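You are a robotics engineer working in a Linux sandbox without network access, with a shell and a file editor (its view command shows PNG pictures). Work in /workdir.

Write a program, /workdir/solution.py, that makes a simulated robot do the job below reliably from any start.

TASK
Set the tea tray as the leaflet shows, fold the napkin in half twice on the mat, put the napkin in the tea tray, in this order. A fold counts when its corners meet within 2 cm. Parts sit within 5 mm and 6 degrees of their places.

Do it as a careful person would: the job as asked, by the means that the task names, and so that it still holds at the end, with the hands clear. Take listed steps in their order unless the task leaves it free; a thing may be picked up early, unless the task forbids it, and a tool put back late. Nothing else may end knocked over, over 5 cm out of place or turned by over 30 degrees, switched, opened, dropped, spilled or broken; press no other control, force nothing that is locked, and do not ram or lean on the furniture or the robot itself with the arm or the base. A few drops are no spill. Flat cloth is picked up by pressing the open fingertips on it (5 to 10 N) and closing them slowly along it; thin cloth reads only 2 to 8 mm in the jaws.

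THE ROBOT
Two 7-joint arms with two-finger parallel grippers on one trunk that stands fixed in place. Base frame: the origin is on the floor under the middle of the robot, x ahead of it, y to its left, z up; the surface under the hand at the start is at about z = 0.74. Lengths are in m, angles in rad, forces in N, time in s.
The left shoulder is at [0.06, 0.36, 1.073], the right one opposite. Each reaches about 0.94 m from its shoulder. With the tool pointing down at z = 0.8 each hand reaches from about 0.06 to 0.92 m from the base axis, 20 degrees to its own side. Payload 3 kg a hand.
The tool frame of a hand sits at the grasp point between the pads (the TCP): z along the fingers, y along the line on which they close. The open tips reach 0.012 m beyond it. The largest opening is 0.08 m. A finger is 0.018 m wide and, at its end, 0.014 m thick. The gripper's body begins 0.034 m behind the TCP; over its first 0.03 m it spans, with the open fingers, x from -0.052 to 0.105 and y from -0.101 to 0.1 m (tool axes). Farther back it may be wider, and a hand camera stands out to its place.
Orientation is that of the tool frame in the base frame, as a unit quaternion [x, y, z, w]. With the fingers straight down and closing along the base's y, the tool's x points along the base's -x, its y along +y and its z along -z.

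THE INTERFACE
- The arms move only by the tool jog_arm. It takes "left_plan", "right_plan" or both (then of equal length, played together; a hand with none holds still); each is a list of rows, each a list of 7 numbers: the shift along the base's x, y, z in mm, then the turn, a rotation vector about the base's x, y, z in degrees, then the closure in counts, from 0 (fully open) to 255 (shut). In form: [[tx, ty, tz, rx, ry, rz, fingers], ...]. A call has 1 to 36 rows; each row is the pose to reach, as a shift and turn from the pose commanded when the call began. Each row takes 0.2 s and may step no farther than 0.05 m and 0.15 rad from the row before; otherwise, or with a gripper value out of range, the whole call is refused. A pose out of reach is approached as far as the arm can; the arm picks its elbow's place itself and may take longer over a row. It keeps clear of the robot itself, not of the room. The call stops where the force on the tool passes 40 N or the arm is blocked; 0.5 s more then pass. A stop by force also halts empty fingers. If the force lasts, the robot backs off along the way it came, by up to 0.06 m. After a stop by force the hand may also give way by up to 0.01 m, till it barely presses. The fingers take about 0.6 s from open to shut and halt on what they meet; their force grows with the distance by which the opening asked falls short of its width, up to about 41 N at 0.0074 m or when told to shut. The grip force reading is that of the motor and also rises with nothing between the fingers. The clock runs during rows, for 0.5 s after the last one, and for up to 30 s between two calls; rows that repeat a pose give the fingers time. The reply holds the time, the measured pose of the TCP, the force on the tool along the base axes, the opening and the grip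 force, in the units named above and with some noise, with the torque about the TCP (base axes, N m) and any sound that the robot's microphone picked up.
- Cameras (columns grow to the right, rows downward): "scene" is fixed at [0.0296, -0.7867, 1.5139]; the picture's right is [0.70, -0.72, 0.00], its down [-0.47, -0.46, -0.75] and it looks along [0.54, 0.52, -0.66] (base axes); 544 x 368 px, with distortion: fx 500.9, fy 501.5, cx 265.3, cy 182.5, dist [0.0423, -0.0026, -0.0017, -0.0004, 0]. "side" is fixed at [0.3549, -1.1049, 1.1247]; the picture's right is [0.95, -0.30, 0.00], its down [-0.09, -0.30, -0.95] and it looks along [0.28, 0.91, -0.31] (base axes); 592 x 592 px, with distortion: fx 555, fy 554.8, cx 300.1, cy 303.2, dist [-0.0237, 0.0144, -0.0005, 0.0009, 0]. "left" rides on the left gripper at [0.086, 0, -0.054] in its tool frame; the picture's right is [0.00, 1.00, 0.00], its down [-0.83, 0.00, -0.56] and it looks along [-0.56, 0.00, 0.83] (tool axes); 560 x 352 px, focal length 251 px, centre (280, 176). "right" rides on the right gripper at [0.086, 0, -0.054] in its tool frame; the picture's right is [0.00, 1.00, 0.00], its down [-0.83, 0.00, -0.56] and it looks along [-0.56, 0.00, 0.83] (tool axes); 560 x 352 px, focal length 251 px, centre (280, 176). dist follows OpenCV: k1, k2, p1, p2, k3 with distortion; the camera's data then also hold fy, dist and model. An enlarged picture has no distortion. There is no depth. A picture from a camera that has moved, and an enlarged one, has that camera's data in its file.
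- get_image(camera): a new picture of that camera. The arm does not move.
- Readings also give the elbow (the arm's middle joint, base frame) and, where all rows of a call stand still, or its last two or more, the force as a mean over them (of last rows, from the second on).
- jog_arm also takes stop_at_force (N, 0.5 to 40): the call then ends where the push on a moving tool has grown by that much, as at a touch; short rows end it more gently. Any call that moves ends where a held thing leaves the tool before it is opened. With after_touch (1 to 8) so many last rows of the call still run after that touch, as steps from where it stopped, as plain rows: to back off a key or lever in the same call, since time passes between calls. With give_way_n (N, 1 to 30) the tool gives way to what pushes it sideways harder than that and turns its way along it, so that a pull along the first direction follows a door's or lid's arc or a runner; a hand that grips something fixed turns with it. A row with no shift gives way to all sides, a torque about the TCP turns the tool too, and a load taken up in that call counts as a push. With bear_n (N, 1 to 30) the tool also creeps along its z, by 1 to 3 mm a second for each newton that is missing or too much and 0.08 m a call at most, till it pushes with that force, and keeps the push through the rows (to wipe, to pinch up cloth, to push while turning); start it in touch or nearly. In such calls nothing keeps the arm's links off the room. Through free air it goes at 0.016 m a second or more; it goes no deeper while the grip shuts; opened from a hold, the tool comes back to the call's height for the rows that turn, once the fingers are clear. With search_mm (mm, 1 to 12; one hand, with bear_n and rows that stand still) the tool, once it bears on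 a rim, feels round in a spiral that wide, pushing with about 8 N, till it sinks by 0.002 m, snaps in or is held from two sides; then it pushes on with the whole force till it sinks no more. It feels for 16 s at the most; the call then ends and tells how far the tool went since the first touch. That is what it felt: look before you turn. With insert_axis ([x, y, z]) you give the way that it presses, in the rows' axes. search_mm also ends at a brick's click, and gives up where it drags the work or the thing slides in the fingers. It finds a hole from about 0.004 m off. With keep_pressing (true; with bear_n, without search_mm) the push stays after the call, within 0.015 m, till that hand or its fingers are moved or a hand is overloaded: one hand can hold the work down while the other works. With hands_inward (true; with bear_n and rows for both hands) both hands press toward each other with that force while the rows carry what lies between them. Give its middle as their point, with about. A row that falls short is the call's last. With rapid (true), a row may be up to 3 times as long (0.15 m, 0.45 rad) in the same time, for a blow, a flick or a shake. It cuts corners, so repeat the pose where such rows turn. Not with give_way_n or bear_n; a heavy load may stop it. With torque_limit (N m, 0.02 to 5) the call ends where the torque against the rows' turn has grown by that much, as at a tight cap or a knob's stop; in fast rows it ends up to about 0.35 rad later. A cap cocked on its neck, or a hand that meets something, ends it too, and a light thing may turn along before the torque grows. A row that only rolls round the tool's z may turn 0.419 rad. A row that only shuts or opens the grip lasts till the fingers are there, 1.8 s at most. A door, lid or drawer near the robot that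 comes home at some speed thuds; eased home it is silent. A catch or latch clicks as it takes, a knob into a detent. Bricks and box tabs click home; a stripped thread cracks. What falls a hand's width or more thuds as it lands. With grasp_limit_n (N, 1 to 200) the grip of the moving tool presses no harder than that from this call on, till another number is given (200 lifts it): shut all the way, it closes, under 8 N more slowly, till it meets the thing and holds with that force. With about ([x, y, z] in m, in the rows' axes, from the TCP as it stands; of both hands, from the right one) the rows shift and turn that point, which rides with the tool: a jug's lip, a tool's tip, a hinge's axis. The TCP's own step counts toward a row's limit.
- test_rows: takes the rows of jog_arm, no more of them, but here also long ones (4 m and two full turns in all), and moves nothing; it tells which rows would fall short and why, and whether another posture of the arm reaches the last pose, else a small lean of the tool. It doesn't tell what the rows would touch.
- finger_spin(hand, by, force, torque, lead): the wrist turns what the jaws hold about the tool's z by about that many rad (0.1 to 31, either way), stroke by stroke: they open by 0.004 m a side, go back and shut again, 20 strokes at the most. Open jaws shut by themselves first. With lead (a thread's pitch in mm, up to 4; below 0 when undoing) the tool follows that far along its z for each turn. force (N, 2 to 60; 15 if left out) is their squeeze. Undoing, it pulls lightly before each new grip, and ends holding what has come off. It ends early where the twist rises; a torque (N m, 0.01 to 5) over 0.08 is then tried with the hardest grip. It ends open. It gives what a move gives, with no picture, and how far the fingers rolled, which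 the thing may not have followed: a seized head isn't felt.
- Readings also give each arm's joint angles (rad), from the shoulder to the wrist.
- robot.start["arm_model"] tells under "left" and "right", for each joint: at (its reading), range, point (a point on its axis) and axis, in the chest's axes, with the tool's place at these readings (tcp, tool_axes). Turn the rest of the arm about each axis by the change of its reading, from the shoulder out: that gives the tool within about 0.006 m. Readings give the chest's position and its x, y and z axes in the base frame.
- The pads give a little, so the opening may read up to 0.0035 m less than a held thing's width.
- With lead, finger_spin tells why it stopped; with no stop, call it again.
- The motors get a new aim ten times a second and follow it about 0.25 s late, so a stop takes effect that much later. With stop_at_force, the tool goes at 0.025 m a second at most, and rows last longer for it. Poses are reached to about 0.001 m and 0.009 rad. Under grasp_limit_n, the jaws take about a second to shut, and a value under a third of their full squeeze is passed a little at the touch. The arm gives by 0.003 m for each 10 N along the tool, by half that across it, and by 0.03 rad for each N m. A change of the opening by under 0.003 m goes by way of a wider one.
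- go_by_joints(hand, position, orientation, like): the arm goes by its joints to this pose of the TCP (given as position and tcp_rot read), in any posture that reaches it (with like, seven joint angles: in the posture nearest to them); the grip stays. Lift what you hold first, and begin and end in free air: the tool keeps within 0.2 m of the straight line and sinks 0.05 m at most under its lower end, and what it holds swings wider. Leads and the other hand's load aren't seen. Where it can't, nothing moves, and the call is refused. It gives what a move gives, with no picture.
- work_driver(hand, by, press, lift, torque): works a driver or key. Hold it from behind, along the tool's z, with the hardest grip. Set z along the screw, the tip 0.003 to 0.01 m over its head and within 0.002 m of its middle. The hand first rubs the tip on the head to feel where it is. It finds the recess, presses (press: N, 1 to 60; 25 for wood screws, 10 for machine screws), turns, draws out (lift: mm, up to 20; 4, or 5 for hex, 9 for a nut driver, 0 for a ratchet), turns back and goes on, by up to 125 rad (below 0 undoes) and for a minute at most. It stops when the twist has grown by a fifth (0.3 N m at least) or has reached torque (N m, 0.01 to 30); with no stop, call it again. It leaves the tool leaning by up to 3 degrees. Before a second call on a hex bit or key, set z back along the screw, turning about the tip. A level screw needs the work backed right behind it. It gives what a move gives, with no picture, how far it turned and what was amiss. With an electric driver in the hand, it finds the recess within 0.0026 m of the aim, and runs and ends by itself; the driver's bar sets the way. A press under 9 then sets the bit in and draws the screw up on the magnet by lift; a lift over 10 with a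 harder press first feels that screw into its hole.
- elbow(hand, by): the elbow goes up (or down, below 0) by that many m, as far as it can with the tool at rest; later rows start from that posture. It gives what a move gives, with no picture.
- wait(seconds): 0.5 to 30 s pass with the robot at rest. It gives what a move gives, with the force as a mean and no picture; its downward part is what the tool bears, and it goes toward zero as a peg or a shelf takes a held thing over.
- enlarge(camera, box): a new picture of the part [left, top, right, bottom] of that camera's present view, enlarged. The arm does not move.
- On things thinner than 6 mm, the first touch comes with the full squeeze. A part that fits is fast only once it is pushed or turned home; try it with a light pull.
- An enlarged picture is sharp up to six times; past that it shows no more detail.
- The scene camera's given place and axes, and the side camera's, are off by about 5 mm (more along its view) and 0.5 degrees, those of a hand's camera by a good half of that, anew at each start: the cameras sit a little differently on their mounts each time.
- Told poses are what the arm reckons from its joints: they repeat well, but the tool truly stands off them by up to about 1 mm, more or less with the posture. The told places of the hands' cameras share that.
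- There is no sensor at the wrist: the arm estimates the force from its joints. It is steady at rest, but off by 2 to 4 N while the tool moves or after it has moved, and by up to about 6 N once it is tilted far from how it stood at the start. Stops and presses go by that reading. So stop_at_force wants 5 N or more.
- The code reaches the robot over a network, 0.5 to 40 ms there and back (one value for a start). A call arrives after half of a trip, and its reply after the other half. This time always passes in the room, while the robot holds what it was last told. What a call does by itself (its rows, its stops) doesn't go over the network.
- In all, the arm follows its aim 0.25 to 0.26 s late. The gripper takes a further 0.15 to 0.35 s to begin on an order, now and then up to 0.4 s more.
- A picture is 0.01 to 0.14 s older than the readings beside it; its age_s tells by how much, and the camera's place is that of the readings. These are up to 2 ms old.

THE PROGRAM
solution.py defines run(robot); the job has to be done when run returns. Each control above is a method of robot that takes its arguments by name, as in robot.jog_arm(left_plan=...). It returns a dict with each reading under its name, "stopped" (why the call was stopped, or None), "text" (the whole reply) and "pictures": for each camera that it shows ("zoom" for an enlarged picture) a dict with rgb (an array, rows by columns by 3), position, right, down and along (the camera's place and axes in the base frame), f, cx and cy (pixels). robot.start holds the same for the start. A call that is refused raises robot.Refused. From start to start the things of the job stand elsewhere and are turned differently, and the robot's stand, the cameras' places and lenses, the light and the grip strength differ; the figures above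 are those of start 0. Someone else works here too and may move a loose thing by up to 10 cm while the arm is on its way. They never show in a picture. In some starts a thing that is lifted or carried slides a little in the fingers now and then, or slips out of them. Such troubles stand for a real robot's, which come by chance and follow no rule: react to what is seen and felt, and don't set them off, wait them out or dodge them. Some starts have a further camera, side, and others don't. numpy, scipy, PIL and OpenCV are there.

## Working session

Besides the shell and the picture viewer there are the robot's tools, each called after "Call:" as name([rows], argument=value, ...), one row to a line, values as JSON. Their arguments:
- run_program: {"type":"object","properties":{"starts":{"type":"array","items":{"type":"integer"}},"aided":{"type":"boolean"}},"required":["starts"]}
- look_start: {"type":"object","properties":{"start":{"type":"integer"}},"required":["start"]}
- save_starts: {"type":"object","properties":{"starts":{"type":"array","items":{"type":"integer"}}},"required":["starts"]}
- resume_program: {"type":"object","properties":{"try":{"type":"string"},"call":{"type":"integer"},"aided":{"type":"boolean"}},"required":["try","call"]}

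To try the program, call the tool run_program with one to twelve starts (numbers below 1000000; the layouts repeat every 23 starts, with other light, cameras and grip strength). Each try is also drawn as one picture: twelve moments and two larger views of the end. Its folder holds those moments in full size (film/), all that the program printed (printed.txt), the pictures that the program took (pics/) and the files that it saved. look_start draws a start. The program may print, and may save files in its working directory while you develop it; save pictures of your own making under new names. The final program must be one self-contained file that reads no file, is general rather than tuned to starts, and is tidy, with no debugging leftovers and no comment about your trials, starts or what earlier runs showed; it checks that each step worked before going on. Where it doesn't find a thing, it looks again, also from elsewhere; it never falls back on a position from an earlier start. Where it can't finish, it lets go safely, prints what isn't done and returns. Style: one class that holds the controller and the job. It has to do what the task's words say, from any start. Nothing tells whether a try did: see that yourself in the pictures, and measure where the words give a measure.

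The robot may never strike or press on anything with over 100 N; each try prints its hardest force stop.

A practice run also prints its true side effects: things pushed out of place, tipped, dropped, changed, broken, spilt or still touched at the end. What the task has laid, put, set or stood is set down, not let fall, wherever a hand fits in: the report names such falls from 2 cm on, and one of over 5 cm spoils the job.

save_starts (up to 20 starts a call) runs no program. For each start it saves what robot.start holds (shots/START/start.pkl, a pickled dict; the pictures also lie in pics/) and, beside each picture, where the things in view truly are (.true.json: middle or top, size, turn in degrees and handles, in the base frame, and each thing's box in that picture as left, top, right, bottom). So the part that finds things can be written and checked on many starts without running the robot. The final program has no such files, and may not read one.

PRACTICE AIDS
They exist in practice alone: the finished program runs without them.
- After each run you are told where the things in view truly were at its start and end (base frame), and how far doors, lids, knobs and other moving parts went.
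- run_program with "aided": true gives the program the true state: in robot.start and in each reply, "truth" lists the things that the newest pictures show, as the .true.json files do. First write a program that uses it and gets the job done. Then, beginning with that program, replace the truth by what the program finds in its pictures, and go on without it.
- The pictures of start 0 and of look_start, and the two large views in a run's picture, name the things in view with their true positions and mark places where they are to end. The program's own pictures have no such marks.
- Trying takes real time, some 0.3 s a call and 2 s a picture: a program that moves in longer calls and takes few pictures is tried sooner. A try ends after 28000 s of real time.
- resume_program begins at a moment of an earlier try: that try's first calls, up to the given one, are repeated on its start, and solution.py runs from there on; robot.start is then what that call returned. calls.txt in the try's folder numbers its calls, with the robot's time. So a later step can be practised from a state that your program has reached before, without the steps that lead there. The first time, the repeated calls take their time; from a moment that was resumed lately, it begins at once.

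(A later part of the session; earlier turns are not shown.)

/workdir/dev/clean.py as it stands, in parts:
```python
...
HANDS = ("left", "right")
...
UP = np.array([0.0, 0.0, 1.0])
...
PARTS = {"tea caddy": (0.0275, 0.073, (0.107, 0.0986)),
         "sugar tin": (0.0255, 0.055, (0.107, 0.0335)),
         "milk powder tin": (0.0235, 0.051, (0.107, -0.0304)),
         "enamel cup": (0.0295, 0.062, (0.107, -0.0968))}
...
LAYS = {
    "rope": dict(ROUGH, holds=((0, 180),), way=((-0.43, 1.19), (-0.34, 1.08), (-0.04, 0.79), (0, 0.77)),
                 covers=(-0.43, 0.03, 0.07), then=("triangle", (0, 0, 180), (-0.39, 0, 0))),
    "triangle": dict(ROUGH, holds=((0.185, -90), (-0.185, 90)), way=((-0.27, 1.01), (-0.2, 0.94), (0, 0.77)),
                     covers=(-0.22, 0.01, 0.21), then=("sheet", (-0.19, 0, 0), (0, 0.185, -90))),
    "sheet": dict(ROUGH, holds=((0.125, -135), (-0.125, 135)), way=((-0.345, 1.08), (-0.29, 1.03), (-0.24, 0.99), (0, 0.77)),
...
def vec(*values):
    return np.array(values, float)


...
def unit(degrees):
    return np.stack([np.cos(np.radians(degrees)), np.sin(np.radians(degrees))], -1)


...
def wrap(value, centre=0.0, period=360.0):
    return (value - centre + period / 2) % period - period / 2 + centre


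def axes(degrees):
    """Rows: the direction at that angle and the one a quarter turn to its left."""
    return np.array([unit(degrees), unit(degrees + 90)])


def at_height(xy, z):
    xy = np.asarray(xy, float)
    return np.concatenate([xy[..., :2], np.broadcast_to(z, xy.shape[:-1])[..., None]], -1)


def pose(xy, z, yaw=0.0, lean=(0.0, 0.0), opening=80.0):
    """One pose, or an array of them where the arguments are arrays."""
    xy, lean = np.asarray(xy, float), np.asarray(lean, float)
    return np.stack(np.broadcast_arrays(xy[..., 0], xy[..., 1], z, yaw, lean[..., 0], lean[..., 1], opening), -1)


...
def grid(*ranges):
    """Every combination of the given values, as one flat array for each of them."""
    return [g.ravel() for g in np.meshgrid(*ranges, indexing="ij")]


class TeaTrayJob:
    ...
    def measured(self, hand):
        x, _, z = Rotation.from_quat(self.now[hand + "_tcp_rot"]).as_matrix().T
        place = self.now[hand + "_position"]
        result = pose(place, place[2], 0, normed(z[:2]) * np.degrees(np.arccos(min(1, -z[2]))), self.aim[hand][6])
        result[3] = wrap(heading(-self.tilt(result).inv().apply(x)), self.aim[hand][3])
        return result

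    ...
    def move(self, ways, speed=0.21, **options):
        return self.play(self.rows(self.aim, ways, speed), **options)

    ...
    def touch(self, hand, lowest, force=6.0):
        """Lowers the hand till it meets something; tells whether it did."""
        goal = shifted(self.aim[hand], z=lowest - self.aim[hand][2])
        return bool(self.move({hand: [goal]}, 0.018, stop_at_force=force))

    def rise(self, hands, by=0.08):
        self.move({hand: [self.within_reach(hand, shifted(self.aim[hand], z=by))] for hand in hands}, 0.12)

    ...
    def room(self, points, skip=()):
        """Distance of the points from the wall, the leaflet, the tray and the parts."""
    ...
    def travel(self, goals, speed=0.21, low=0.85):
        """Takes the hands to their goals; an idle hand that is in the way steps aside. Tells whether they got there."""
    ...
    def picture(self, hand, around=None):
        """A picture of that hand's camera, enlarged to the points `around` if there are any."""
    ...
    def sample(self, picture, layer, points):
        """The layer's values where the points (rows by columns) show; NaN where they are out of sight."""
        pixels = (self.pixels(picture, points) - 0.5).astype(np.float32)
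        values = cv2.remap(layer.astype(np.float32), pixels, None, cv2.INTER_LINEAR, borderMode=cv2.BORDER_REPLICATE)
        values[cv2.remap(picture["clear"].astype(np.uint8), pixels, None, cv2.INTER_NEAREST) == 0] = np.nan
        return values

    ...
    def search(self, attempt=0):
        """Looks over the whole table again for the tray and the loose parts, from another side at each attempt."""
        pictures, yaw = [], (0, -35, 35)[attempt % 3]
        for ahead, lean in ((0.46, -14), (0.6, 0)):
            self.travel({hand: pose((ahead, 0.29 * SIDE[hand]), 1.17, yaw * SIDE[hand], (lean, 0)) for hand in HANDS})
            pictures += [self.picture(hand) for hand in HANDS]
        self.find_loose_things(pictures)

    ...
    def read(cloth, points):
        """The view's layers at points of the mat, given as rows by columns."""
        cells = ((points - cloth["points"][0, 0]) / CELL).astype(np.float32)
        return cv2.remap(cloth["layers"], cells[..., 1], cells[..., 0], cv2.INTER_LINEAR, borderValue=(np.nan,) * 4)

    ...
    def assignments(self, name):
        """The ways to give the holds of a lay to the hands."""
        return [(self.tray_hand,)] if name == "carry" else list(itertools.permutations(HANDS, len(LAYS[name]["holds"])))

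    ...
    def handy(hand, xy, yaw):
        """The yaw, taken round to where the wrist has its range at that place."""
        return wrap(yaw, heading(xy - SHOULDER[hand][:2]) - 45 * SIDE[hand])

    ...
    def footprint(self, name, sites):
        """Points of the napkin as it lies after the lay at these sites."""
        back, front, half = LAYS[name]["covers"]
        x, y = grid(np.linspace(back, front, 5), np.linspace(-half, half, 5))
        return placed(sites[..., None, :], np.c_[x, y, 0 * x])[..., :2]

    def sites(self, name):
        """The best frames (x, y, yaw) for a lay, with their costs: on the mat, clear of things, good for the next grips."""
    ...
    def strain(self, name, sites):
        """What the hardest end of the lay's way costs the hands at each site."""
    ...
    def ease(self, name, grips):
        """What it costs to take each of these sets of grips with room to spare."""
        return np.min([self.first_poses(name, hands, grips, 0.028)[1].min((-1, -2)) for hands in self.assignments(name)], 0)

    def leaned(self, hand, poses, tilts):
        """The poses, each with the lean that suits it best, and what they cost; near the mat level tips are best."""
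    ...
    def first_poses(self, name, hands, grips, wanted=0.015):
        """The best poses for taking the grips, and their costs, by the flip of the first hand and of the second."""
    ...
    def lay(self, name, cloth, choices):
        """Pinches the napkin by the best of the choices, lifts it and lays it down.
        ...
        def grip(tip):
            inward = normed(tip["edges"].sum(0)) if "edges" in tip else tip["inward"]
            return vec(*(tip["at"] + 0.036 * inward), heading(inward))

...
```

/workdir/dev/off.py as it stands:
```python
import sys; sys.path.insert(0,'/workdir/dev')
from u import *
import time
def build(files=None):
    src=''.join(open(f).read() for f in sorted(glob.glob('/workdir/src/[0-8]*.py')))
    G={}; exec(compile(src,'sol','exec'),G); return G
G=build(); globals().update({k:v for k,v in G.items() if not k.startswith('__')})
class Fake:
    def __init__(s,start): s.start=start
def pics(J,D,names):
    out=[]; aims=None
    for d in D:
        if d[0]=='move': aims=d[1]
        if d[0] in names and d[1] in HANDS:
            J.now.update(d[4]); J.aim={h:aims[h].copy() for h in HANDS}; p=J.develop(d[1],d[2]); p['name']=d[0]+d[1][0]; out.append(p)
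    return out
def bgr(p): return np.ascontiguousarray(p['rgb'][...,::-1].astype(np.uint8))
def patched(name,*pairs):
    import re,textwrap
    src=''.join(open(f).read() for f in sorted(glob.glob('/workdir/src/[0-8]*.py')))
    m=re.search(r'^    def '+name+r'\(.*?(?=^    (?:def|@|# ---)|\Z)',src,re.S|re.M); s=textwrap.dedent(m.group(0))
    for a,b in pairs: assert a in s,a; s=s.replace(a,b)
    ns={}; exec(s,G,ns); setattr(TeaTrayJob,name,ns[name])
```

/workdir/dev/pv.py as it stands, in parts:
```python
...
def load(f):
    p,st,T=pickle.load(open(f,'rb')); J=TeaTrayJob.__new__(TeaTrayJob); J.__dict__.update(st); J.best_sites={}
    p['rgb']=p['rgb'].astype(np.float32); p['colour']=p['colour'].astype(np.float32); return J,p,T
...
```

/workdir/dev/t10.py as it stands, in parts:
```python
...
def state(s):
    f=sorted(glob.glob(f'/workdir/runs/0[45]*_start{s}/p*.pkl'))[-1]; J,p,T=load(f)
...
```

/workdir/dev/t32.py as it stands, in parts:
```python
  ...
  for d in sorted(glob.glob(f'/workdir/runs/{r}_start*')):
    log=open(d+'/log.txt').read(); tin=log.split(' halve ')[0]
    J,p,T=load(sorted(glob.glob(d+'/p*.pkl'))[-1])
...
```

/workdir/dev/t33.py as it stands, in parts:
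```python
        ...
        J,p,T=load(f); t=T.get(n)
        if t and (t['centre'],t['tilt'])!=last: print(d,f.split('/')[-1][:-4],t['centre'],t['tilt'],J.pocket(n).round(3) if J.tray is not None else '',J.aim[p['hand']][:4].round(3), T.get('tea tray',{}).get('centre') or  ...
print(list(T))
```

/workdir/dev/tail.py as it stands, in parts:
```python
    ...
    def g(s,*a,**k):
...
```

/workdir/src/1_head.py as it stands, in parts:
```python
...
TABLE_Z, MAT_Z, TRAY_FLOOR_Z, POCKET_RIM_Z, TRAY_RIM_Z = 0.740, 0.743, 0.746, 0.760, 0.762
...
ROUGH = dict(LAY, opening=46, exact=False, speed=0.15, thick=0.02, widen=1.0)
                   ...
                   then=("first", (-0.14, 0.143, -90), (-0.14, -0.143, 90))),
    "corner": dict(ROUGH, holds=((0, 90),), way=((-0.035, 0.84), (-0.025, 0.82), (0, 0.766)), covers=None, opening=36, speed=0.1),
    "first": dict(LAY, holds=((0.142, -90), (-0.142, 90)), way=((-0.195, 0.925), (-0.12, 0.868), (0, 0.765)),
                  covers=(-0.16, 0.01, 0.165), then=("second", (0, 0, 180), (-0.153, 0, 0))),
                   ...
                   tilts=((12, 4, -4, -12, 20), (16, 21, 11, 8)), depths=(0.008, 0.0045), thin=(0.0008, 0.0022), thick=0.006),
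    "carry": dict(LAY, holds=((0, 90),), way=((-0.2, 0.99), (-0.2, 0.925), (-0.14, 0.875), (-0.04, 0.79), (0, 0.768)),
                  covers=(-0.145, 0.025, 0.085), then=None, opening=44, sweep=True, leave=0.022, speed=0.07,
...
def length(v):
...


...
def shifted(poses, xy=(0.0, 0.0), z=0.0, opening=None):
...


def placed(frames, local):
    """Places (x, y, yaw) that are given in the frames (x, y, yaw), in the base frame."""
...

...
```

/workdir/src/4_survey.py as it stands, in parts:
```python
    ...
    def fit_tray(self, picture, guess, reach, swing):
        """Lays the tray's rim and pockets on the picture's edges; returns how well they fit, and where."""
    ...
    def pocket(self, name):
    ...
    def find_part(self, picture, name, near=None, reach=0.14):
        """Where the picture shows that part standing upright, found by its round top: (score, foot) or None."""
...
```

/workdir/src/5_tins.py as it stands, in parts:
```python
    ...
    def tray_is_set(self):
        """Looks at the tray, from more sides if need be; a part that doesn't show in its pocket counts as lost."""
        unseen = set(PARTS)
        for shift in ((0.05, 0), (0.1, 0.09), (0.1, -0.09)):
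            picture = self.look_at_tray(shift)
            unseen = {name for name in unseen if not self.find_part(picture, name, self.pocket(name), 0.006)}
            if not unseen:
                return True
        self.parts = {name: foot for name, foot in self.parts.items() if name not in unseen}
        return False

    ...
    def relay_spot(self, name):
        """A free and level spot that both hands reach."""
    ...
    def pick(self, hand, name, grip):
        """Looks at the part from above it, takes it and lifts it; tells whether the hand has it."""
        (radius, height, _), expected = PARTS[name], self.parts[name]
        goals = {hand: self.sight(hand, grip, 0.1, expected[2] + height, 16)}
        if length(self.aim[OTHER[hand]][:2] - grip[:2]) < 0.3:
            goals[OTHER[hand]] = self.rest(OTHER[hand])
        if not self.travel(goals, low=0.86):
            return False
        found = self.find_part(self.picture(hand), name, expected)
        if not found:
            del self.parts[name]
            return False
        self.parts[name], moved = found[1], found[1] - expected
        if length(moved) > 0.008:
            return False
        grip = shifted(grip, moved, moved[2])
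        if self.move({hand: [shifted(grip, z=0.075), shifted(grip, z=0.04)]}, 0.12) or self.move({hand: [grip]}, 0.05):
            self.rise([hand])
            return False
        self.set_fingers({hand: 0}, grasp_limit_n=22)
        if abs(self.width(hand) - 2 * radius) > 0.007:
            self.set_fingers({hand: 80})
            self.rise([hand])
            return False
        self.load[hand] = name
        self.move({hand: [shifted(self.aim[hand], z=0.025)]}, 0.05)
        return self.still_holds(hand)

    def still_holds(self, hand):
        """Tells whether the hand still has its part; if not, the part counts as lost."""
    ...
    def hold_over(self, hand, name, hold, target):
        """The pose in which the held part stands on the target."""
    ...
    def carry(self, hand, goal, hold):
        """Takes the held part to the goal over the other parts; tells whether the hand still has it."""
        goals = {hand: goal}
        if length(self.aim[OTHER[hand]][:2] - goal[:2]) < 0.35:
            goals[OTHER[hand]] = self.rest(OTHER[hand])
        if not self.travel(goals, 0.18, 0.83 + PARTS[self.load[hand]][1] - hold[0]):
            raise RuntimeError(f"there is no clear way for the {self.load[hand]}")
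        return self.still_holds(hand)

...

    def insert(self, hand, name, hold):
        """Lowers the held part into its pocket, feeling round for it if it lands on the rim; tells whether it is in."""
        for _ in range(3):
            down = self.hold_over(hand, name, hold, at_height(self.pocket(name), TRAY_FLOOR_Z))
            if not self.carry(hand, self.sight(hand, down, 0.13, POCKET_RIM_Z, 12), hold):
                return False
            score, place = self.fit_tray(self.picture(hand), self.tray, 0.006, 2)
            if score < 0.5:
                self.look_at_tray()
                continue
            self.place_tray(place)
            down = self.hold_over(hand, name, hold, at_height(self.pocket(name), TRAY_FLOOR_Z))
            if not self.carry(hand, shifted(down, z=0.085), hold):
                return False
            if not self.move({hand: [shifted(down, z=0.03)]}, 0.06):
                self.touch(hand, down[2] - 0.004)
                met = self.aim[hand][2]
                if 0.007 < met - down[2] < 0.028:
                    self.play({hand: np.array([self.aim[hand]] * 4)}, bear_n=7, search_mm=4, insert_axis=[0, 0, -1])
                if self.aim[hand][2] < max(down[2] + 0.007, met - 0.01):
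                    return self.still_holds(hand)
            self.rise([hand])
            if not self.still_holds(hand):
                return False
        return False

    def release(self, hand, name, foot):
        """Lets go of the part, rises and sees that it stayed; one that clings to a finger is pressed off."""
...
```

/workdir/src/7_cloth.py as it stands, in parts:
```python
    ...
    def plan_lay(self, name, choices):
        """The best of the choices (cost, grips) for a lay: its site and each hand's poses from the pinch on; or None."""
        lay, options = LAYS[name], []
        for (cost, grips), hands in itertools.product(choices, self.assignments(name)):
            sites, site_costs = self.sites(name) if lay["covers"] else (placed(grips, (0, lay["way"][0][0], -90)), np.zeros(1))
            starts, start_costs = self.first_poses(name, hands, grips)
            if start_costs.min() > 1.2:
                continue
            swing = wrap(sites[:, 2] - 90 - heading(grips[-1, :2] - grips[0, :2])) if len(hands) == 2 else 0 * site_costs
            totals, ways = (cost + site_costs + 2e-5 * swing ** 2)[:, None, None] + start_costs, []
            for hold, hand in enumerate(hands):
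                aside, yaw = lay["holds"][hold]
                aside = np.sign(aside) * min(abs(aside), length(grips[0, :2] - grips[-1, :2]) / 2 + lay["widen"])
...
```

```bash
cd /workdir/dev; cat > t34.py <<'E'
from pv import *
import re
out=[]
for d in sorted(glob.glob('/workdir/runs/054_start*')+glob.glob('/workdir/runs/048_start*')):
    L=open(d+'/log.txt').read().split('\n')
    for i,l in enumerate(L):
        m=re.search(r'pic (p\d+_put_insert)',l)
        if not m: continue
        J,p,T=load(f'{d}/{m[1]}.pkl'); h=p['hand']; n=J.load[h]
        if not n: continue
        t=T[n]; a=J.measured(h); fr=axes(a[3]); c=np.array(t['centre'])
        tr=T['tea tray']; sc,pl=J.fit_tray(p,J.tray,.006,2); J.tray=pl
        ty=wrap(tr['yaw'],pl[2],90); pe=J.pocket(n)-(np.array(tr['centre'][:2])+vec(*PARTS[n][2])@axes(ty))
        hold=re.findall(r'insert \[\w+, [\w ]+, (\[.*\])\]','\n'.join(L[:i]))[-1]
        dep=eval(hold)[0]
        print(d[-11:].split('/')[-1],m[1][:4],n[:5],hold.replace('0000','').replace('0.0','.0'),'tin',(1000*(c-a[:3])[:2]@fr.T).round().astype(int),int(round(1000*(c[2]+PARTS[n][1]/2-a[2]-dep))),'tilt',t['tilt'],'pocket',(1000*pe@fr.T).round().astype(int),'SEARCH' if 'since' in L[i+2] else '')
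        out.append(f'{d}/{m[1]}.pkl')
open('insertfiles.txt','w').write(' '.join(out))
E
python3 t34.py > t34.txt; wc -l t34.txt; grep -c SEARCH t34.txt; awk '/SEARCH/ || !/tilt 0/' t34.txt; awk '!/SEARCH/ && /tilt 0/' t34.txt | head -12
```

```text
69 t34.txt
19
048_start14 p017 sugar [.0120, -5.] tin [0 0] 0 tilt 1 pocket [0 1] 
048_start14 p022 milk  [.0120, 0.] tin [-1  0] -1 tilt 1 pocket [-1  2] SEARCH
048_start17 p022 milk  [.0120, 0.] tin [7 0] 0 tilt 1 pocket [-2 -1] SEARCH
048_start2 p012 tea c [.0200, -15.] tin [2 0] 0 tilt 0 pocket [0 2] SEARCH
048_start2 p013 tea c [.0200, -15.] tin [4 0] 1 tilt 9 pocket [-1  2] SEARCH
048_start2 p014 tea c [.0200, -15.] tin [4 0] 1 tilt 10 pocket [0 0] SEARCH
048_start2 p019 sugar [.0120, -5.] tin [ 2 -1] 0 tilt 1 pocket [-1  2] 
048_start21 p012 tea c [.0200, 0.] tin [1 0] 1 tilt 1 pocket [-3  0] 
048_start21 p035 ename [.0120, 0.] tin [3 0] 0 tilt 1 pocket [-2  0] 
048_start4 p012 tea c [.0200, 0.] tin [4 0] 0 tilt 0 pocket [-3 -3] SEARCH
048_start4 p017 sugar [.0120, -5.] tin [4 0] 0 tilt 1 pocket [-2 -2] 
048_start4 p023 milk  [.0120, 0.] tin [4 0] 0 tilt 0 pocket [-1 -1] SEARCH
048_start4 p028 ename [.0120, 0.] tin [4 0] 0 tilt 1 pocket [-1 -1] 
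048_start7 p018 sugar [.0120, -5.] tin [2 1] 0 tilt 1 pocket [0 1] SEARCH
048_start7 p038 ename [.0120, 0.] tin [-1  0] 0 tilt 1 pocket [0 2] 
048_start8 p027 sugar [.0120, -5.] tin [0 0] 3 tilt 7 pocket [0 0] 
048_start8 p033 milk  [.0120, 0.] tin [-2  0] 0 tilt 1 pocket [-1  1] 
048_start8 p038 ename [.0120, 0.] tin [-3  0] -1 tilt 0 pocket [0 1] SEARCH
054_start0 p017 sugar [.0120, -5.] tin [1 1] 0 tilt 1 pocket [ 0 -1] 
054_start0 p048 ename [.0120, 0.] tin [2 0] 0 tilt 1 pocket [-3  1] 
054_start10 p012 tea c [.0200, 0.] tin [1 0] 0 tilt 1 pocket [1 1] 
054_start12 p028 sugar [.0120, -10.] tin [ 1 -1] 0 tilt 1 pocket [0 1] 
054_start12 p033 milk  [.0120, -5.] tin [0 0] 0 tilt 1 pocket [0 1] 
054_start16 p012 tea c [.0200, 0.] tin [0 0] 1 tilt 0 pocket [1 0] SEARCH
054_start19 p012 tea c [.0200, 5.] tin [4 0] -1 tilt 5 pocket [ 1 -1] SEARCH
054_start19 p018 sugar [.0120, -5.] tin [1 0] 0 tilt 1 pocket [-2 -1] 
054_start19 p023 milk  [.0120, 0.] tin [4 0] 1 tilt 0 pocket [ 0 -1] SEARCH
054_start19 p028 ename [.0120, 0.] tin [1 1] 1 tilt 1 pocket [-1 -3] 
054_start2 p016 tea c [.0200, 15.] tin [-1  1] 1 tilt 0 pocket [4 0] SEARCH
054_start20 p029 ename [.0120, 10.] tin [-1  0] 1 tilt 1 pocket [ 1 -1] 
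054_start21 p012 tea c [.0200, 0.] tin [2 1] -1 tilt 1 pocket [-2  0] 
054_start21 p017 sugar [.0120, -10.] tin [4 1] 1 tilt 0 pocket [0 1] SEARCH
054_start21 p022 milk  [.0120, 0.] tin [1 0] -1 tilt 1 pocket [-2 -1] 
054_start3 p012 tea c [.0200, -15.] tin [-1  1] -4 tilt 3 pocket [ 0 -2] SEARCH
054_start3 p013 tea c [.0200, -15.] tin [-7  1] -3 tilt 16 pocket [ 0 -2] SEARCH
054_start3 p014 tea c [.0200, -15.] tin [-11   0] -1 tilt 26 pocket [ 4 -2] SEARCH
054_start5 p022 milk  [.0120, 0.] tin [2 0] 0 tilt 0 pocket [-1  2] SEARCH
054_start9 p017 sugar [.0120, -15.] tin [-1  0] 1 tilt 1 pocket [ 0 -1] 
054_start9 p022 milk  [.0120, -10.] tin [-1  0] -1 tilt 0 pocket [ 0 -1] SEARCH
048_start14 p012 tea c [.0200, 0.] tin [ 4 -1] 0 tilt 0 pocket [-1  1] 
048_start17 p012 tea c [.0200, 0.] tin [2 0] 0 tilt 0 pocket [-2  1] 
048_start17 p017 sugar [.0120, -10.] tin [3 1] -1 tilt 0 pocket [-2  0] 
048_start17 p032 ename [.0120, 0.] tin [2 0] 0 tilt 0 pocket [-1  1] 
048_start21 p022 sugar [.0120, -10.] tin [0 0] 1 tilt 0 pocket [0 1] 
048_start21 p027 milk  [.0120, 0.] tin [2 0] 1 tilt 0 pocket [-1  1] 
048_start7 p013 tea c [.0200, 0.] tin [0 0] -1 tilt 0 pocket [0 1] 
048_start7 p028 milk  [.0120, 0.] tin [-1  0] 0 tilt 0 pocket [1 1] 
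048_start8 p012 tea c [.0200, -15.] tin [-1  0] 1 tilt 0 pocket [-1  1] 
054_start0 p012 tea c [.0200, 0.] tin [3 1] -1 tilt 0 pocket [-1 -1] 
054_start0 p022 milk  [.0120, 0.] tin [3 0] -1 tilt 0 pocket [-3  1] 
054_start1 p012 tea c [.0200, 0.] tin [1 0] 0 tilt 0 pocket [0 1] 
```

```bash
cd /workdir/dev; python3 pv.py 054 3 0.8 3:12,13,14 19:12,23,28
```

```text
(no output)
```

View /workdir/dev/a.png

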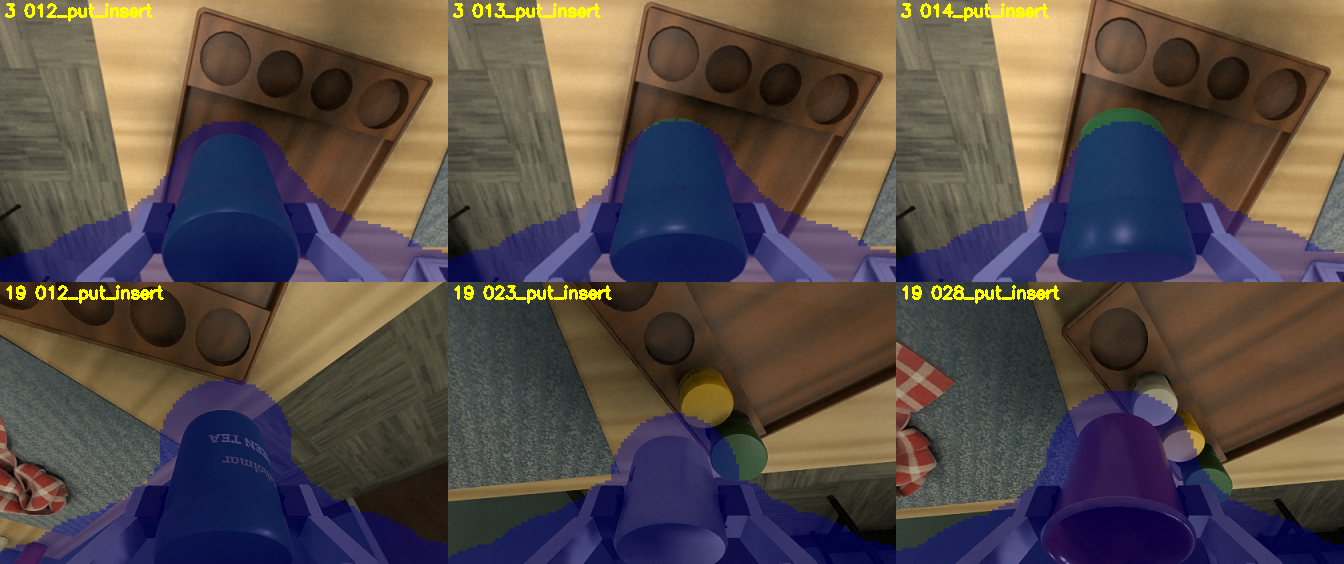

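```bash
cd /workdir/dev; cat > t35.py <<'E'
from pv import *
import re
def held(J,picture,name,depth,foot_r):
    radius,height,_=PARTS[name]; grip=J.measured(picture['hand']); ahead,side=at_height(axes(grip[3]),0)
    logs=cv2.GaussianBlur(np.log(picture['rgb']+4),(0,0),1.0); picture=dict(picture,clear=picture['clear']|True)
    shift,slide,lean=(g[:,None,None] for g in grid(np.arange(-.008,.0081,.001),np.arange(-.008,.0051,.001),np.radians(np.arange(-30,31,1.5))))
    up,out=np.cos(lean)*UP+np.sin(lean)*ahead,np.cos(lean)*ahead-np.sin(lean)*UP
    arc=unit(np.arange(110,251,10)); ring=arc[:,:1]*out+arc[:,1:]*side; top=grip[:3]+shift*ahead+(depth+slide)*up
    sc=0
    for c,r in ((top,radius-.0007),(top-height*up,foot_r)):
        a,b=(J.sample(picture,logs,c+(r+by)*ring) for by in (.0008,-.0008)); sc=sc+np.nanmean(np.tanh(abs(a-b).max(-1)/.2),1)
    k=np.nanargmax(sc); return sc[k],1000*shift[k,0,0],1000*slide[k,0,0],np.degrees(lean[k,0,0]),1000*((top-height/2*up)[k,0]-grip[:3])@ahead
rows=[]
for f in open('insertfiles.txt').read().split():
    J,p,T=load(f); h=p['hand']; n=J.load[h]; L=open(os.path.dirname(f)+'/log.txt').read().split(os.path.basename(f)[:-4])[0]
    dep=eval(re.findall(r'insert \[\w+, [\w ]+, (\[.*\])\]',L)[-1])[0]; t=T[n]; a=J.measured(h); c=np.array(t['centre'])
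    r=held(J,p,n,dep,PARTS[n][0]-{'enamel cup':float(sys.argv[1])}.get(n,float(sys.argv[2])))
    rows.append((n,*r,1000*(c-a[:3])[:2]@unit(a[3]),1000*(c[2]+PARTS[n][1]/2-a[2]-dep),t['tilt'],f[-36:-15]))
for n in PARTS:
    R=np.array([r[1:-1] for r in rows if r[0]==n]); ok=R[:,7]<2
    print(n,len(R),'score',R[:,0].min().round(2),'lean',np.sort(R[ok,3]).round().astype(int),'mid err',np.sort((R[ok,4]-R[ok,5]).round().astype(int)),'slide',np.sort((R[ok,2]-R[ok,6]).round().astype(int)))
    print(R[~ok].round(1))
E
python3 t35.py .004 .0012 2>&1 | tail -30
```

```text
Traceback (most recent call last):
  File "/workdir/dev/t35.py", line 15, in <module>
    J,p,T=load(f); h=p['hand']; n=J.load[h]; L=open(os.path.dirname(f)+'/log.txt').read().split(os.path.basename(f)[:-4])[0]
                                                    ^^
NameError: name 'os' is not defined. Did you forget to import 'os'?
```

```bash
cd /workdir/dev; sed -i 's/^import re$/import re,os/' t35.py; python3 t35.py .004 .0012 2>&1 | tail -30
```

```text
/workdir/dev/t35.py:11: RuntimeWarning: Mean of empty slice
  a,b=(J.sample(picture,logs,c+(r+by)*ring) for by in (.0008,-.0008)); sc=sc+np.nanmean(np.tanh(abs(a-b).max(-1)/.2),1)
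tea caddy 23 score 1.53 lean [-16 -10  -4  -3  -3  -2  -2   0   0   0   0   0   0   0   2   2   2] mid err [-7 -4 -3 -3 -2 -2 -2 -2 -1 -1 -1  0  0  1  1  2  3] slide [-5 -1 -1 -1 -1  0  0  0  1  1  2  2  2  3  3  3  4]
[[  1.7   1.    2.   -9.    3.3   3.7   1.5   9. ]
 [  1.7   0.    5.  -10.5   2.1   4.3   1.5  10. ]
 [  1.6  -6.    4.  -10.5  -3.7   4.5  -1.3   5. ]
 [  1.8  -1.   -2.    3.   -2.   -1.5  -4.4   3. ]
 [  1.8  -6.    3.   13.5  -9.2  -6.6  -3.4  16. ]
 [  1.6   0.   -5.   28.5 -10.3 -11.5  -1.1  26. ]]
sugar tin 18 score 1.68 lean [-4 -3 -3 -3 -2 -2 -2 -2 -2 -2  0  0  0  0  0  0  2] mid err [-4 -3 -3 -2 -2 -1 -1 -1 -1 -1 -1  0  0  1  1  2  3] slide [-4 -2 -1 -1  1  1  2  2  2  3  3  4  4  5  5  5  5]
[[ 1.8 -1.   5.  -9.   0.6  0.2  2.6  7. ]]
milk powder tin 17 score 1.24 lean [-20  -9  -3  -3  -3  -3  -3  -3  -3  -2  -2  -2  -2  -2   0   2   2] mid err [-12  -6  -5  -5  -4  -4  -3  -3  -2  -2  -1  -1   0   0   0   1   4] slide [-7 -3 -2  2  3  4  4  4  4  4  4  5  5  5  5  6  6]
[]
enamel cup 11 score 1.66 lean [-3 -2 -2 -2  2  2  2  3  3  4  4] mid err [-8 -3 -2 -2 -1  0  0  0  1  2  2] slide [-6 -4 -4 -2 -1 -1  0  2  3  4  4]
[]
```

```bash
cd /workdir; cp -r src /tmp/src_075; python3 - <<'E'
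def sub(p,a,b,n=1):
    s=open(p).read(); assert s.count(a)>=1,(p,a); open(p,'w').write(s.replace(a,b) if n==0 else s.replace(a,b,n))
def cut(p,a,b,new):
    s=open(p).read(); i=s.index(a); j=s.index(b,i) if b else len(s); open(p,'w').write(s[:i]+new+s[j:])
H='src/1_head.py'
sub(H,'''    "corner": dict(ROUGH, holds=((0, 90),), way=((-0.035, 0.84), (-0.025, 0.82), (0, 0.766)), covers=None, opening=36, speed=0.1),''',
 '''    "corner": dict(ROUGH, holds=((0, 0),), way=((-0.012, 0.79), (0, 0.762)), covers=None, opening=48, press=True, speed=0.07),''')
sub(H,'way=((-0.195, 0.925), (-0.12, 0.868), (0, 0.765)),','way=((-0.215, 0.95), (-0.19, 0.915), (-0.115, 0.86), (0, 0.765)),')
sub(H,'way=((-0.2, 0.99), (-0.2, 0.925), (-0.14, 0.875), (-0.04, 0.79), (0, 0.768)),','way=((-0.2, 1.02), (-0.2, 0.925), (-0.14, 0.875), (-0.04, 0.79), (0, 0.77)),')
sub('src/7_cloth.py','(placed(grips, (0, lay["way"][0][0], -90)), np.zeros(1))','(placed(grips, (-lay["way"][0][0], 0, 0)), np.zeros(1))')
T='src/5_tins.py'
sub(T,'''            unseen = {name for name in unseen if not self.find_part(picture, name, self.pocket(name), 0.006)}
''','''            sightings = {name: self.find_part(picture, name, self.pocket(name), 0.006) for name in unseen}
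            unseen = {name for name, found in sightings.items() if not found or length(found[1][:2] - self.pocket(name)) > 0.0055}
''')
cut(T,'        if not self.travel(goals, 0.18, 0.83','    def insert(','''        arrived = self.travel(goals, 0.18, 0.83 + PARTS[self.load[hand]][1] - hold[0])
        return self.still_holds(hand) and arrived

    def put(self, hand, name, hold, target):
        """Sets the held part down at the target, which is its pocket or a free spot; failing that, wherever it can stand."""
        spots = [target, self.parts[name]]
        if target[2] == TRAY_FLOOR_Z:
            if self.insert(hand, name, hold):
                self.release(hand, name, at_height(self.pocket(name), TRAY_FLOOR_Z))
            elif self.load[hand]:
                spots[0] = self.relay_spot(name)
        for spot in spots:
            if not self.load[hand]:
                return
            down = self.hold_over(hand, name, hold, spot)
            if self.carry(hand, shifted(down, z=0.09), hold):
                if not self.move({hand: [shifted(down, z=0.025)]}, 0.09):
                    self.touch(hand, down[2] - 0.006)
                if self.still_holds(hand):
                    self.release(hand, name, spot)
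        if self.load[hand]:
            raise RuntimeError(f"there is no clear way for the {name}")

''')
sub(T,'''        """Takes the held part to the goal over the other parts; tells whether the hand still has it."""''','''        """Takes the held part to the goal over the other parts; tells whether it got there."""''')
sub(T,'''            self.rise([hand])
            if not self.still_holds(hand):
                return False
        return False
''','''            self.rise([hand])
            self.still_holds(hand)
            break
        return False
''')
E
dev/build.sh; cd dev; python3 t10.py 13 17 19 20 21 0 3 | grep -E 'start|first|second|carry' | cut -c1-150
```

```text
1726 dev/clean.py
start 13 mat [ 0.78  -0.145  0.   ] leaf [ 0.5351  0.0173 -1.5     0.21  ] tray [  0.7603   0.339  202.1   ]
   first none
start 17 mat [ 0.73  -0.145  0.   ] leaf [ 0.4904 -0.0815 -6.5     0.2104] tray [  0.7036   0.3146 351.15  ]
   first    2.3s cost 1.88 room 0.011 mid [-0.04  0.12] dir 45 over 0.047 l -90>-45 t0 L0 r 90>135 t0 L22
   second   1.1s cost 0.18 room 0.016 mid [-0.08  0.15] dir 0 over -0.015 l -135>-90 t12 L12 r 45>90 t11 L16
   carry    0.0s cost -0.13 room 0.014 mid [-0.06  0.47] dir 81 over 0.313 l 90>-189 t-12 L21
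start 19 mat [ 0.73  -0.195  0.   ] leaf [ 0.4694 -0.0617 -1.      0.21  ] tray [  0.6967   0.275  297.525 ]
   first    2.2s cost 1.91 room 0.009 mid [-0.06  0.09] dir -30 over 0.031 l -60>-120 t0 L22 r 120>60 t0 L0
   second   1.0s cost 0.21 room 0.011 mid [-0.06  0.09] dir -165 over -0.021 r 150>105 t20 L22 l -30>-75 t16 L16
   carry    0.0s cost -0.06 room 0.028 mid [-0.05  0.5 ] dir -152 over 0.368 l -75>-62 t0 L0
start 20 mat [ 0.73  -0.195  0.   ] leaf [ 0.4629 -0.1127 -1.      0.21  ] tray [ 0.7183  0.2813 27.9   ]
   first    2.5s cost 1.73 room 0.009 mid [-0.06  0.12] dir 45 over 0.052 l -60>-45 t0 L0 r 120>135 t0 L24
   second   1.0s cost 0.22 room 0.014 mid [-0.08  0.15] dir 0 over -0.015 l -135>-90 t12 L12 r 45>90 t8 L16
   carry    0.0s cost -0.07 room 0.023 mid [-0.05  0.46] dir 118 over 0.323 l -90>28 t0 L0
start 21 mat [ 0.73  -0.145  0.   ] leaf [ 0.5174 -0.0692 -1.5     0.2102] tray [  0.6867   0.3526 157.525 ]
   first    2.5s cost 3.54 room 0.010 mid [-0.02  0.09] dir 45 over 0.017 l -90>-45 t0 L0 r 90>135 t0 L32
   second   1.2s cost 1.28 room 0.000 mid [-0.08  0.15] dir 0 over -0.015 l -135>-90 t-4 L14 r 45>90 t16 L16
   carry    0.0s cost -0.12 room 0.023 mid [-0.01  0.48] dir 68 over 0.344 l -90>-22 t0 L0
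start 0 mat [0.57  0.045 0.   ] leaf [  0.8294  -0.0644 182.5      0.2104] tray [ 0.595  -0.4283 27.1   ]
   first    2.4s cost 0.37 room 0.017 mid [0.   0.06] dir 120 over 0.000 r 90>30 t0 L0 l -90>-150 t0 L0
   second   1.1s cost 0.06 room 0.008 mid [-0.  0.] dir 15 over -0.081 l -60>-75 t-4 L12 r 120>105 t16 L16
   carry    0.0s cost -0.18 room 0.026 mid [-0.01 -0.49] dir -63 over 0.355 r 105>27 t0 L0
start 3 mat [0.42  0.095 0.   ] leaf [  0.6444   0.073  174.5      0.211 ] tray [  0.4394  -0.3983 165.175 ]
   first    2.6s cost 0.47 room 0.004 mid [0.02 0.06] dir -180 over -0.025 r 90>90 t-12 L12 l -90>-90 t-12 L24
   second   1.1s cost 3.32 room -0.013 mid [0.08 0.12] dir -180 over -0.020 r 0>90 t20 L20 l -180>-90 t21 L21
   carry    0.0s cost -0.05 room 0.025 mid [ 0.06 -0.5 ] dir -105 over 0.357 r 90>165 t0 L11
```

```bash
cd /workdir/dev; cat > t36.py <<'E'
from t10 import *
J=state(sys.argv[1]); print(J.wall,J.table)
for name in ('sheet','square','first','second'):
    S,C=J.sites(name); st=J.strain(name,S[:4]); l=LAYS[name]
    for s,c,t in zip(S[:3],C[:3],st):
        f=J.footprint(name,s); print(name,s.round(3),f'c {c:.2f} strain {t:.2f} ease',J.ease(l['then'][0],placed(s[None,None],l['then'][1:])).round(2),'mid',(f.mean(0)-J.mat[:2]).round(2),'over',(abs((f-J.mat[:2])).round(3)-J.mat_half).max().round(3))
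for half in (.143,.13,.11):
    x,y,yaw=grid(np.linspace(-.1,0,6),np.linspace(0,.18,10),np.arange(0,180,15)); F=placed(J.mat,np.c_[x,y,yaw]); g=placed(F[:,None],[(0,half,-90),(0,-half,90)])
    c=np.concatenate([np.min([J.first_poses('first',h,a)[1].min((-1,-2)) for h in J.assignments('first')],0) for a in np.array_split(g,20)])
    corners=placed(F[:,None],[(a,b,0) for a in(-.165,.165) for b in (-.165,.165)])[...,:2]; ov=(abs(corners-J.mat[:2])-J.mat_half).max((1,2)); rm=J.room(at_height(corners,.755)).min(1)
    k=np.argsort(c+3*np.maximum(ov,0)+10*(rm<.005))[:5]; print(half,np.c_[x,y,yaw,c,ov,rm][k].round(3))
E
python3 t36.py 13
```

```text
-0.6489999999999998 [[ 0.298 -0.624]
 [ 1.002  0.568]]
sheet [ 0.85  -0.055  0.   ] c 0.48 strain 0.91 ease [0.06] mid [-0.06  0.09] over 0.035
sheet [ 0.83  -0.055  0.   ] c 0.72 strain 0.72 ease [0.06] mid [-0.08  0.09] over 0.055
sheet [ 0.812 -0.113 45.   ] c 1.20 strain 0.26 ease [0.35] mid [-0.06 -0.06] over 0.105
square [ 0.838 -0.055  0.   ] c 0.75 strain 0.79 ease [0.06] mid [-0.08  0.09] over 0.057
square [ 0.838 -0.085  0.   ] c 0.67 strain 0.90 ease [0.03] mid [-0.08  0.06] over 0.057
square [ 0.857 -0.055  0.   ] c 0.51 strain 1.22 ease [0.06] mid [-0.06  0.09] over 0.038
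first [  0.74  -0.16 270.  ] c 0.92 strain 5.03 ease [0.36] mid [-0.04  0.06] over 0.02
first [ 0.72 -0.07 90.  ] c 1.92 strain 4.12 ease [0.8] mid [-0.06 -0.  ] over 0.04
first [  0.72  -0.13 270.  ] c 0.76 strain 5.79 ease [0.] mid [-0.06  0.09] over 0.04
second [  0.645  -0.025 180.   ] c 0.06 strain 0.10 ease [0.01] mid [-0.06  0.12] over -0.04
second [  0.665  -0.025 180.   ] c 0.04 strain 0.15 ease [0.] mid [-0.04  0.12] over -0.045
second [  0.645   0.005 180.   ] c 0.05 strain 0.19 ease [0.] mid [-0.06  0.15] over -0.015
0.143 [[ 0.     0.08   0.     0.    -0.005  0.071]
 [-0.02   0.08   0.     0.     0.     0.054]
 [ 0.     0.06   0.     0.024 -0.02   0.072]
 [-0.02   0.06   0.     0.029  0.     0.054]
 [-0.02   0.1    0.     0.     0.015  0.053]]
0.13 [[ 0.     0.08   0.     0.024 -0.005  0.071]
 [-0.02   0.08   0.     0.024  0.     0.054]
 [ 0.     0.1    0.     0.     0.015  0.068]
 [-0.02   0.1    0.     0.     0.015  0.053]
 [-0.04   0.06   0.     0.     0.02   0.037]]
0.11 [[-0.04   0.08   0.     0.     0.02   0.036]
 [-0.04   0.1    0.     0.     0.02   0.036]
 [-0.02   0.1    0.     0.024  0.015  0.053]
 [ 0.     0.1    0.     0.024  0.015  0.068]
 [-0.04   0.06   0.     0.024  0.02   0.037]]
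```

```bash
cd /workdir/dev; cat > t37.py <<'E'
from t10 import *
J=state(sys.argv[1]); l=LAYS['first']
for half,back in ((.142,-.215),(.12,-.215),(.10,-.215),(.142,-.18),(.12,-.18)):
    l['holds']=((half,-90),(-half,90)); l['way']=((back,.95),*l['way'][1:]); J.best_sites={}
    S,C=J.sites('first'); st=J.strain('first',S[:3])
    for s,c,t in zip(S[:2],C,st):
        f=J.footprint('first',s); print(half,back,s.round(3),f'c {c:.2f} strain {t:.2f} ease',J.ease('second',placed(s[None,None],l['then'][1:])).round(2),'over',(abs((f-J.mat[:2])).round(3)-J.mat_half).max().round(3))
l['holds']=((.142,-90),(-.142,90)); l['way']=((-.215,.95),*l['way'][1:])
for s in ([.74,-.16,270],[.72,-.07,90],[.80,-.05,0],[.78,-.05,30],[.78,-.1,-30],[.76,-.12,-60],[.76,-.02,60]):
    s=vec(*s); o=[]
    for (hold,(aside,yaw)),hand in itertools.product(enumerate(l['holds']),HANDS):
        places=placed(s[None,None],[(x,aside,yaw) for x in (-.215,0)]); yaws=J.handy(hand,places[...,:2],places[...,2]+vec(0,180)[:,None])
        o.append(f"{hold}{hand[0]} "+str(J.leaned(hand,pose(places,vec(.95,.765),yaws),(0,))[1].round(1).tolist()))
    f=J.footprint('first',s); print(s,*o,'ease',J.ease('second',placed(s[None,None],l['then'][1:])).round(2),'over',(abs((f-J.mat[:2])).round(3)-J.mat_half).max().round(3),J.room(at_height(f,.755)).min().round(3))
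E
python3 t37.py 13
```

```text
0.142 -0.215 [  0.74  -0.16 270.  ] c 0.92 strain 5.03 ease [0.36] over 0.02
0.142 -0.215 [ 0.72 -0.07 90.  ] c 1.92 strain 4.12 ease [0.8] over 0.04
0.12 -0.215 [  0.74  -0.13 270.  ] c 0.64 strain 1.05 ease [0.17] over 0.02
0.12 -0.215 [  0.74  -0.16 270.  ] c 0.92 strain 1.67 ease [0.36] over 0.02
0.1 -0.215 [  0.74  -0.13 270.  ] c 0.64 strain 0.31 ease [0.17] over 0.02
0.1 -0.215 [  0.74  -0.1  270.  ] c 0.52 strain 0.44 ease [0.08] over 0.02
0.142 -0.18 [  0.74  -0.13 270.  ] c 0.64 strain 3.83 ease [0.17] over 0.02
0.142 -0.18 [  0.76  -0.16 270.  ] c 1.01 strain 4.02 ease [0.56] over 0.0
0.12 -0.18 [  0.74  -0.1  270.  ] c 0.52 strain 0.69 ease [0.08] over 0.02
0.12 -0.18 [  0.76  -0.13 270.  ] c 0.78 strain 0.59 ease [0.41] over 0.0
[  0.74  -0.16 270.  ] 0l [[0.1, 19.6], [0.1, 19.6]] 0r [[1.1, 0.3], [1.1, 0.3]] 1l [[0.0, 4.0], [0.0, 4.0]] 1r [[0.0, 0.5], [0.0, 0.1]] ease [0.36] over 0.02 0.039
[ 0.72 -0.07 90.  ] 0l [[0.0, 4.8], [0.0, 2.9]] 0r [[0.0, 4.8], [0.0, 0.2]] 1l [[24.9, 12.2], [24.9, 12.2]] 1r [[0.0, 1.2], [0.0, 1.2]] ease [0.8] over 0.04 0.022
[ 0.8  -0.05  0.  ] 0l [[0.0, 0.2], [2.1, 0.2]] 0r [[8.1, 9.3], [0.0, 9.3]] 1l [[9.3, 15.8], [0.0, 15.8]] 1r [[0.0, 0.0], [0.1, 0.0]] ease [22.78] over 0.01 0.039
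[ 0.78 -0.05 30.  ] 0l [[0.0, 0.0], [0.2, 6.1]] 0r [[0.0, 0.3], [0.0, 0.3]] 1l [[0.1, 17.9], [0.1, 17.9]] 1r [[0.0, 0.2], [0.0, 0.2]] ease [13.49] over 0.036 0.024
[  0.78  -0.1  -30.  ] 0l [[0.0, 4.7], [0.0, 4.7]] 0r [[0.2, 13.0], [0.0, 13.0]] 1l [[0.0, 17.0], [0.0, 17.0]] 1r [[0.0, 0.0], [4.3, 2.9]] ease [6.08] over 0.036 0.028
[  0.76  -0.12 -60.  ] 0l [[0.0, 10.7], [0.0, 10.7]] 0r [[0.1, 12.0], [0.1, 12.0]] 1l [[0.0, 5.2], [0.0, 5.2]] 1r [[0.0, 0.0], [0.0, 0.0]] ease [0.01] over 0.058 0.007
[ 0.76 -0.02 60.  ] 0l [[0.0, 0.0], [0.0, 0.0]] 0r [[0.0, 0.0], [0.0, 0.0]] 1l [[9.3, 14.3], [9.3, 14.3]] 1r [[0.0, 5.8], [0.0, 5.8]] ease [8.64] over 0.058 0.007
```

```bash
cd /workdir; for d in runs/06[0-2]_start*; do [ -f $d/log.txt ] && grep -H 'READ \[' $d/log.txt | grep -vE 'true \[\[\], ' | sed -E 's/runs\///; s/_start/:/; s/\/log.txt: +READ//; s/, /,/g; s/ +/ /g; s/ true//'; done | head -70
```

```text
060:17 [[1,0],[-1,4],[0,4]] w [-13,-1] [0.99 0.93] [[[11,-2],[-1,-2]],[[0,3],[2,6]]]
060:17 [[0,2],[-9,2],[1,0]] w [-11,-5] [0.98 0.97] [[[9,2],[-1,-3]],[[-5,-3],[2,3]]]
060:17 [[-9,-2],[-9,2],[-1,4]] w [-19,2] [0.95 0.96] [[[-8,-8],[1,-2]],[[-5,2],[2,4]]]
060:17 [[-5,-1],[-10,4],[-4,5]] w [-8,-6] [0.98 0.92] [[[-3,-4],[0,-1]],[[-10,4],[2,4]]]
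061:1 [[-1,3],[-1,4],[0,1]] w [2,2] [0.98 0.95] [[[2,3],[0,0]],[[6,5],[5,6]]]
061:1 [[-1,6],[-7,5],[-1,-1]] w [4,-2] [0.97 0.9 ] [[[1,7],[1,1]],[[1,1],[7,6]]]
061:7 [[-3,21],[-15,22],[-3,1]] w [-7,-52] [0.98 0.97] [[[1,23],[12,-14]],[[-1,4],[-20,36]]]
061:7 [[0,3],[-11,5],[-6,2]] w [2,-41] [0.95 0.98] [[[0,4],[10,-10]],[[0,3],[-3,18]]]
061:7 [[0,2],[-11,4],[-5,1]] w [3,-44] [0.95 0.98] [[[0,4],[10,-10]],[[-1,4],[-4,19]]]
062:0 [[0,2],[-1,1],[1,-1]] w [2,5] [0.98 0.99] [[[3,2],[1,-2]],[[2,1],[2,1]]]
062:0 [[-1,2],[-9,1],[-2,-1]] w [0,1] [0.98 0.99] [[[1,8],[2,-2]],[[0,-3],[3,2]]]
062:1 [[0,5],[-3,0],[-4,-5]] w [-3,-5] [0.87 0.92] [[[2,4],[0,-21]],[[6,5],[2,-1]]]
062:1 [[0,9],[-10,2],[-6,-7]] w [-2,-5] [0.76 0.91] [[[1,9],[1,-15]],[[5,4],[3,-4]]]
062:10 [[0,0],[0,0],[-1,0]] w [3,-10] [0.99 0.98] [[[7,-1],[1,-3]],[[17,25],[0,8]]]
062:10 [[-1,3],[-7,2],[-2,-1]] w [1,-6] [0.99 0.98] [[[4,5],[1,-3]],[[17,24],[0,7]]]
062:10 [[-2,3],[-12,3],[-3,-1]] w [-1,-12] [0.99 0.98] [[[4,6],[2,-3]],[[18,24],[0,8]]]
062:17 [[1,-1],[1,0],[2,1]] w [-6,24] [0.98 0.99] [[[0,-18],[0,-1]],[[0,6],[54,-11]]]
062:17 [[1,0],[0,0],[1,0]] w [8,18] [0.99 0.98] [[[-2,-12],[-1,0]],[[0,6],[52,-18]]]
062:17 [[-3,0],[-1,1],[2,1]] w [4,8] [0.99 0.98] [[[-5,-3],[-1,0]],[[-1,6],[49,-24]]]
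062:17 [[-7,1],[-4,2],[2,1]] w [-3,-2] [0.98 0.99] [[[-9,4],[0,-1]],[[1,6],[46,-30]]]
062:17 [[-9,4],[12,5],[2,1]] w [-5,-12] [0.99 0.95] [[[-10,9],[0,0]],[[-1,8],[42,-33]]]
062:17 [[-9,6],[12,7],[2,1]] w [-5,-11] [0.99 0.96] [[[-10,10],[0,0]],[[-1,8],[42,-33]]]
062:19 [[0,-1],[0,0],[0,2]] w [60,-14] [0.98 0.99] [[[5,-6]],[[-2,24],[0,1]]]
062:19 [[0,-1],[-1,-1],[-1,1]] w [60,2] [0.97 0.99] [[[4,-5]],[[-2,21],[1,2]]]
062:19 [[0,-1],[-1,0],[-6,1]] w [60,-4] [0.97 0.99] [[[4,-4]],[[-7,17],[0,2]]]
062:19 [[0,-2],[-1,-1],[-11,1]] w [60,-13] [0.96 0.99] [[[6,-4]],[[-11,13],[0,3]]]
062:19 [[0,-2],[-1,-2],[-17,0]] w [59,-22] [0.95 0.99] [[[6,-4]],[[-17,9],[-1,3]]]
062:19 [[-1,-2],[1,-2],[-4,0]] w [59,2] [0.95 0.99] [[[5,-4]],[[-4,9],[0,2]]]
062:19 [[0,-2],[2,-1],[-12,0]] w [58,-9] [0.95 0.99] [[[6,-5]],[[-11,3],[-1,2]]]
062:20 [[0,-1],[0,0],[-2,1]] w [1,-1] [0.97 0.98] [[[20,-7],[8,-5]],[[2,1],[0,1]]]
062:20 [[0,1],[-7,0],[-2,-1]] w [2,1] [0.95 0.98] [[[18,-7],[5,-5]],[[-2,-3],[-1,2]]]
062:20 [[0,2],[-12,-1],[-4,-3]] w [2,-2] [0.95 0.98] [[[18,-7],[5,-5]],[[-2,-6],[-1,2]]]
062:21 [[3,-5],[-1,-5],[2,0]] w [0,-11] [0.72 0.97] [[[10,-32],[5,1]],[[16,8],[1,7]]]
062:21 [[5,-4],[-5,-4],[2,1]] w [2,-2] [0.83 0.97] [[[9,-29],[4,1]],[[11,2],[2,8]]]
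062:21 [[2,-3],[-12,-3],[1,0]] w [-2,-1] [0.87 0.98] [[[5,-28],[4,-1]],[[5,2],[1,9]]]
062:3 [[1,2],[0,3],[0,1]] w [2,8] [0.99 0.98] [[[0,-4],[5,-2]],[[1,4],[21,21]]]
062:3 [[-1,1],[-9,0],[0,-2]] w [4,6] [0.99 0.98] [[[-1,3],[4,1]],[[2,6],[19,17]]]
062:6 [[0,7],[0,7],[-2,0]] w [0,2] [0.99 0.98] [[[0,-1],[3,8]],[[0,11],[2,7]]]
062:6 [[-1,10],[-8,10],[-3,0]] w [2,-6] [0.99 0.98] [[[-1,0],[0,12]],[[-3,6],[3,9]]]
062:6 [[-2,1],[-6,1],[-3,0]] w [0,-5] [0.99 0.98] [[[-1,-1],[-2,3]],[[-3,6],[2,8]]]
062:6 [[-4,5],[-11,4],[-4,0]] w [-1,-7] [0.99 0.98] [[[-1,-1],[-2,7]],[[-3,3],[4,8]]]
062:9 [[0,0],[0,-1],[0,-1]] w [0,5] [0.96 0.99] [[[15,-23],[0,-8]],[[1,-2],[2,3]]]
062:9 [[-1,0],[-8,-1],[-3,-2]] w [-2,3] [0.96 0.99] [[[18,-23],[2,-8]],[[2,-2],[0,0]]]
```

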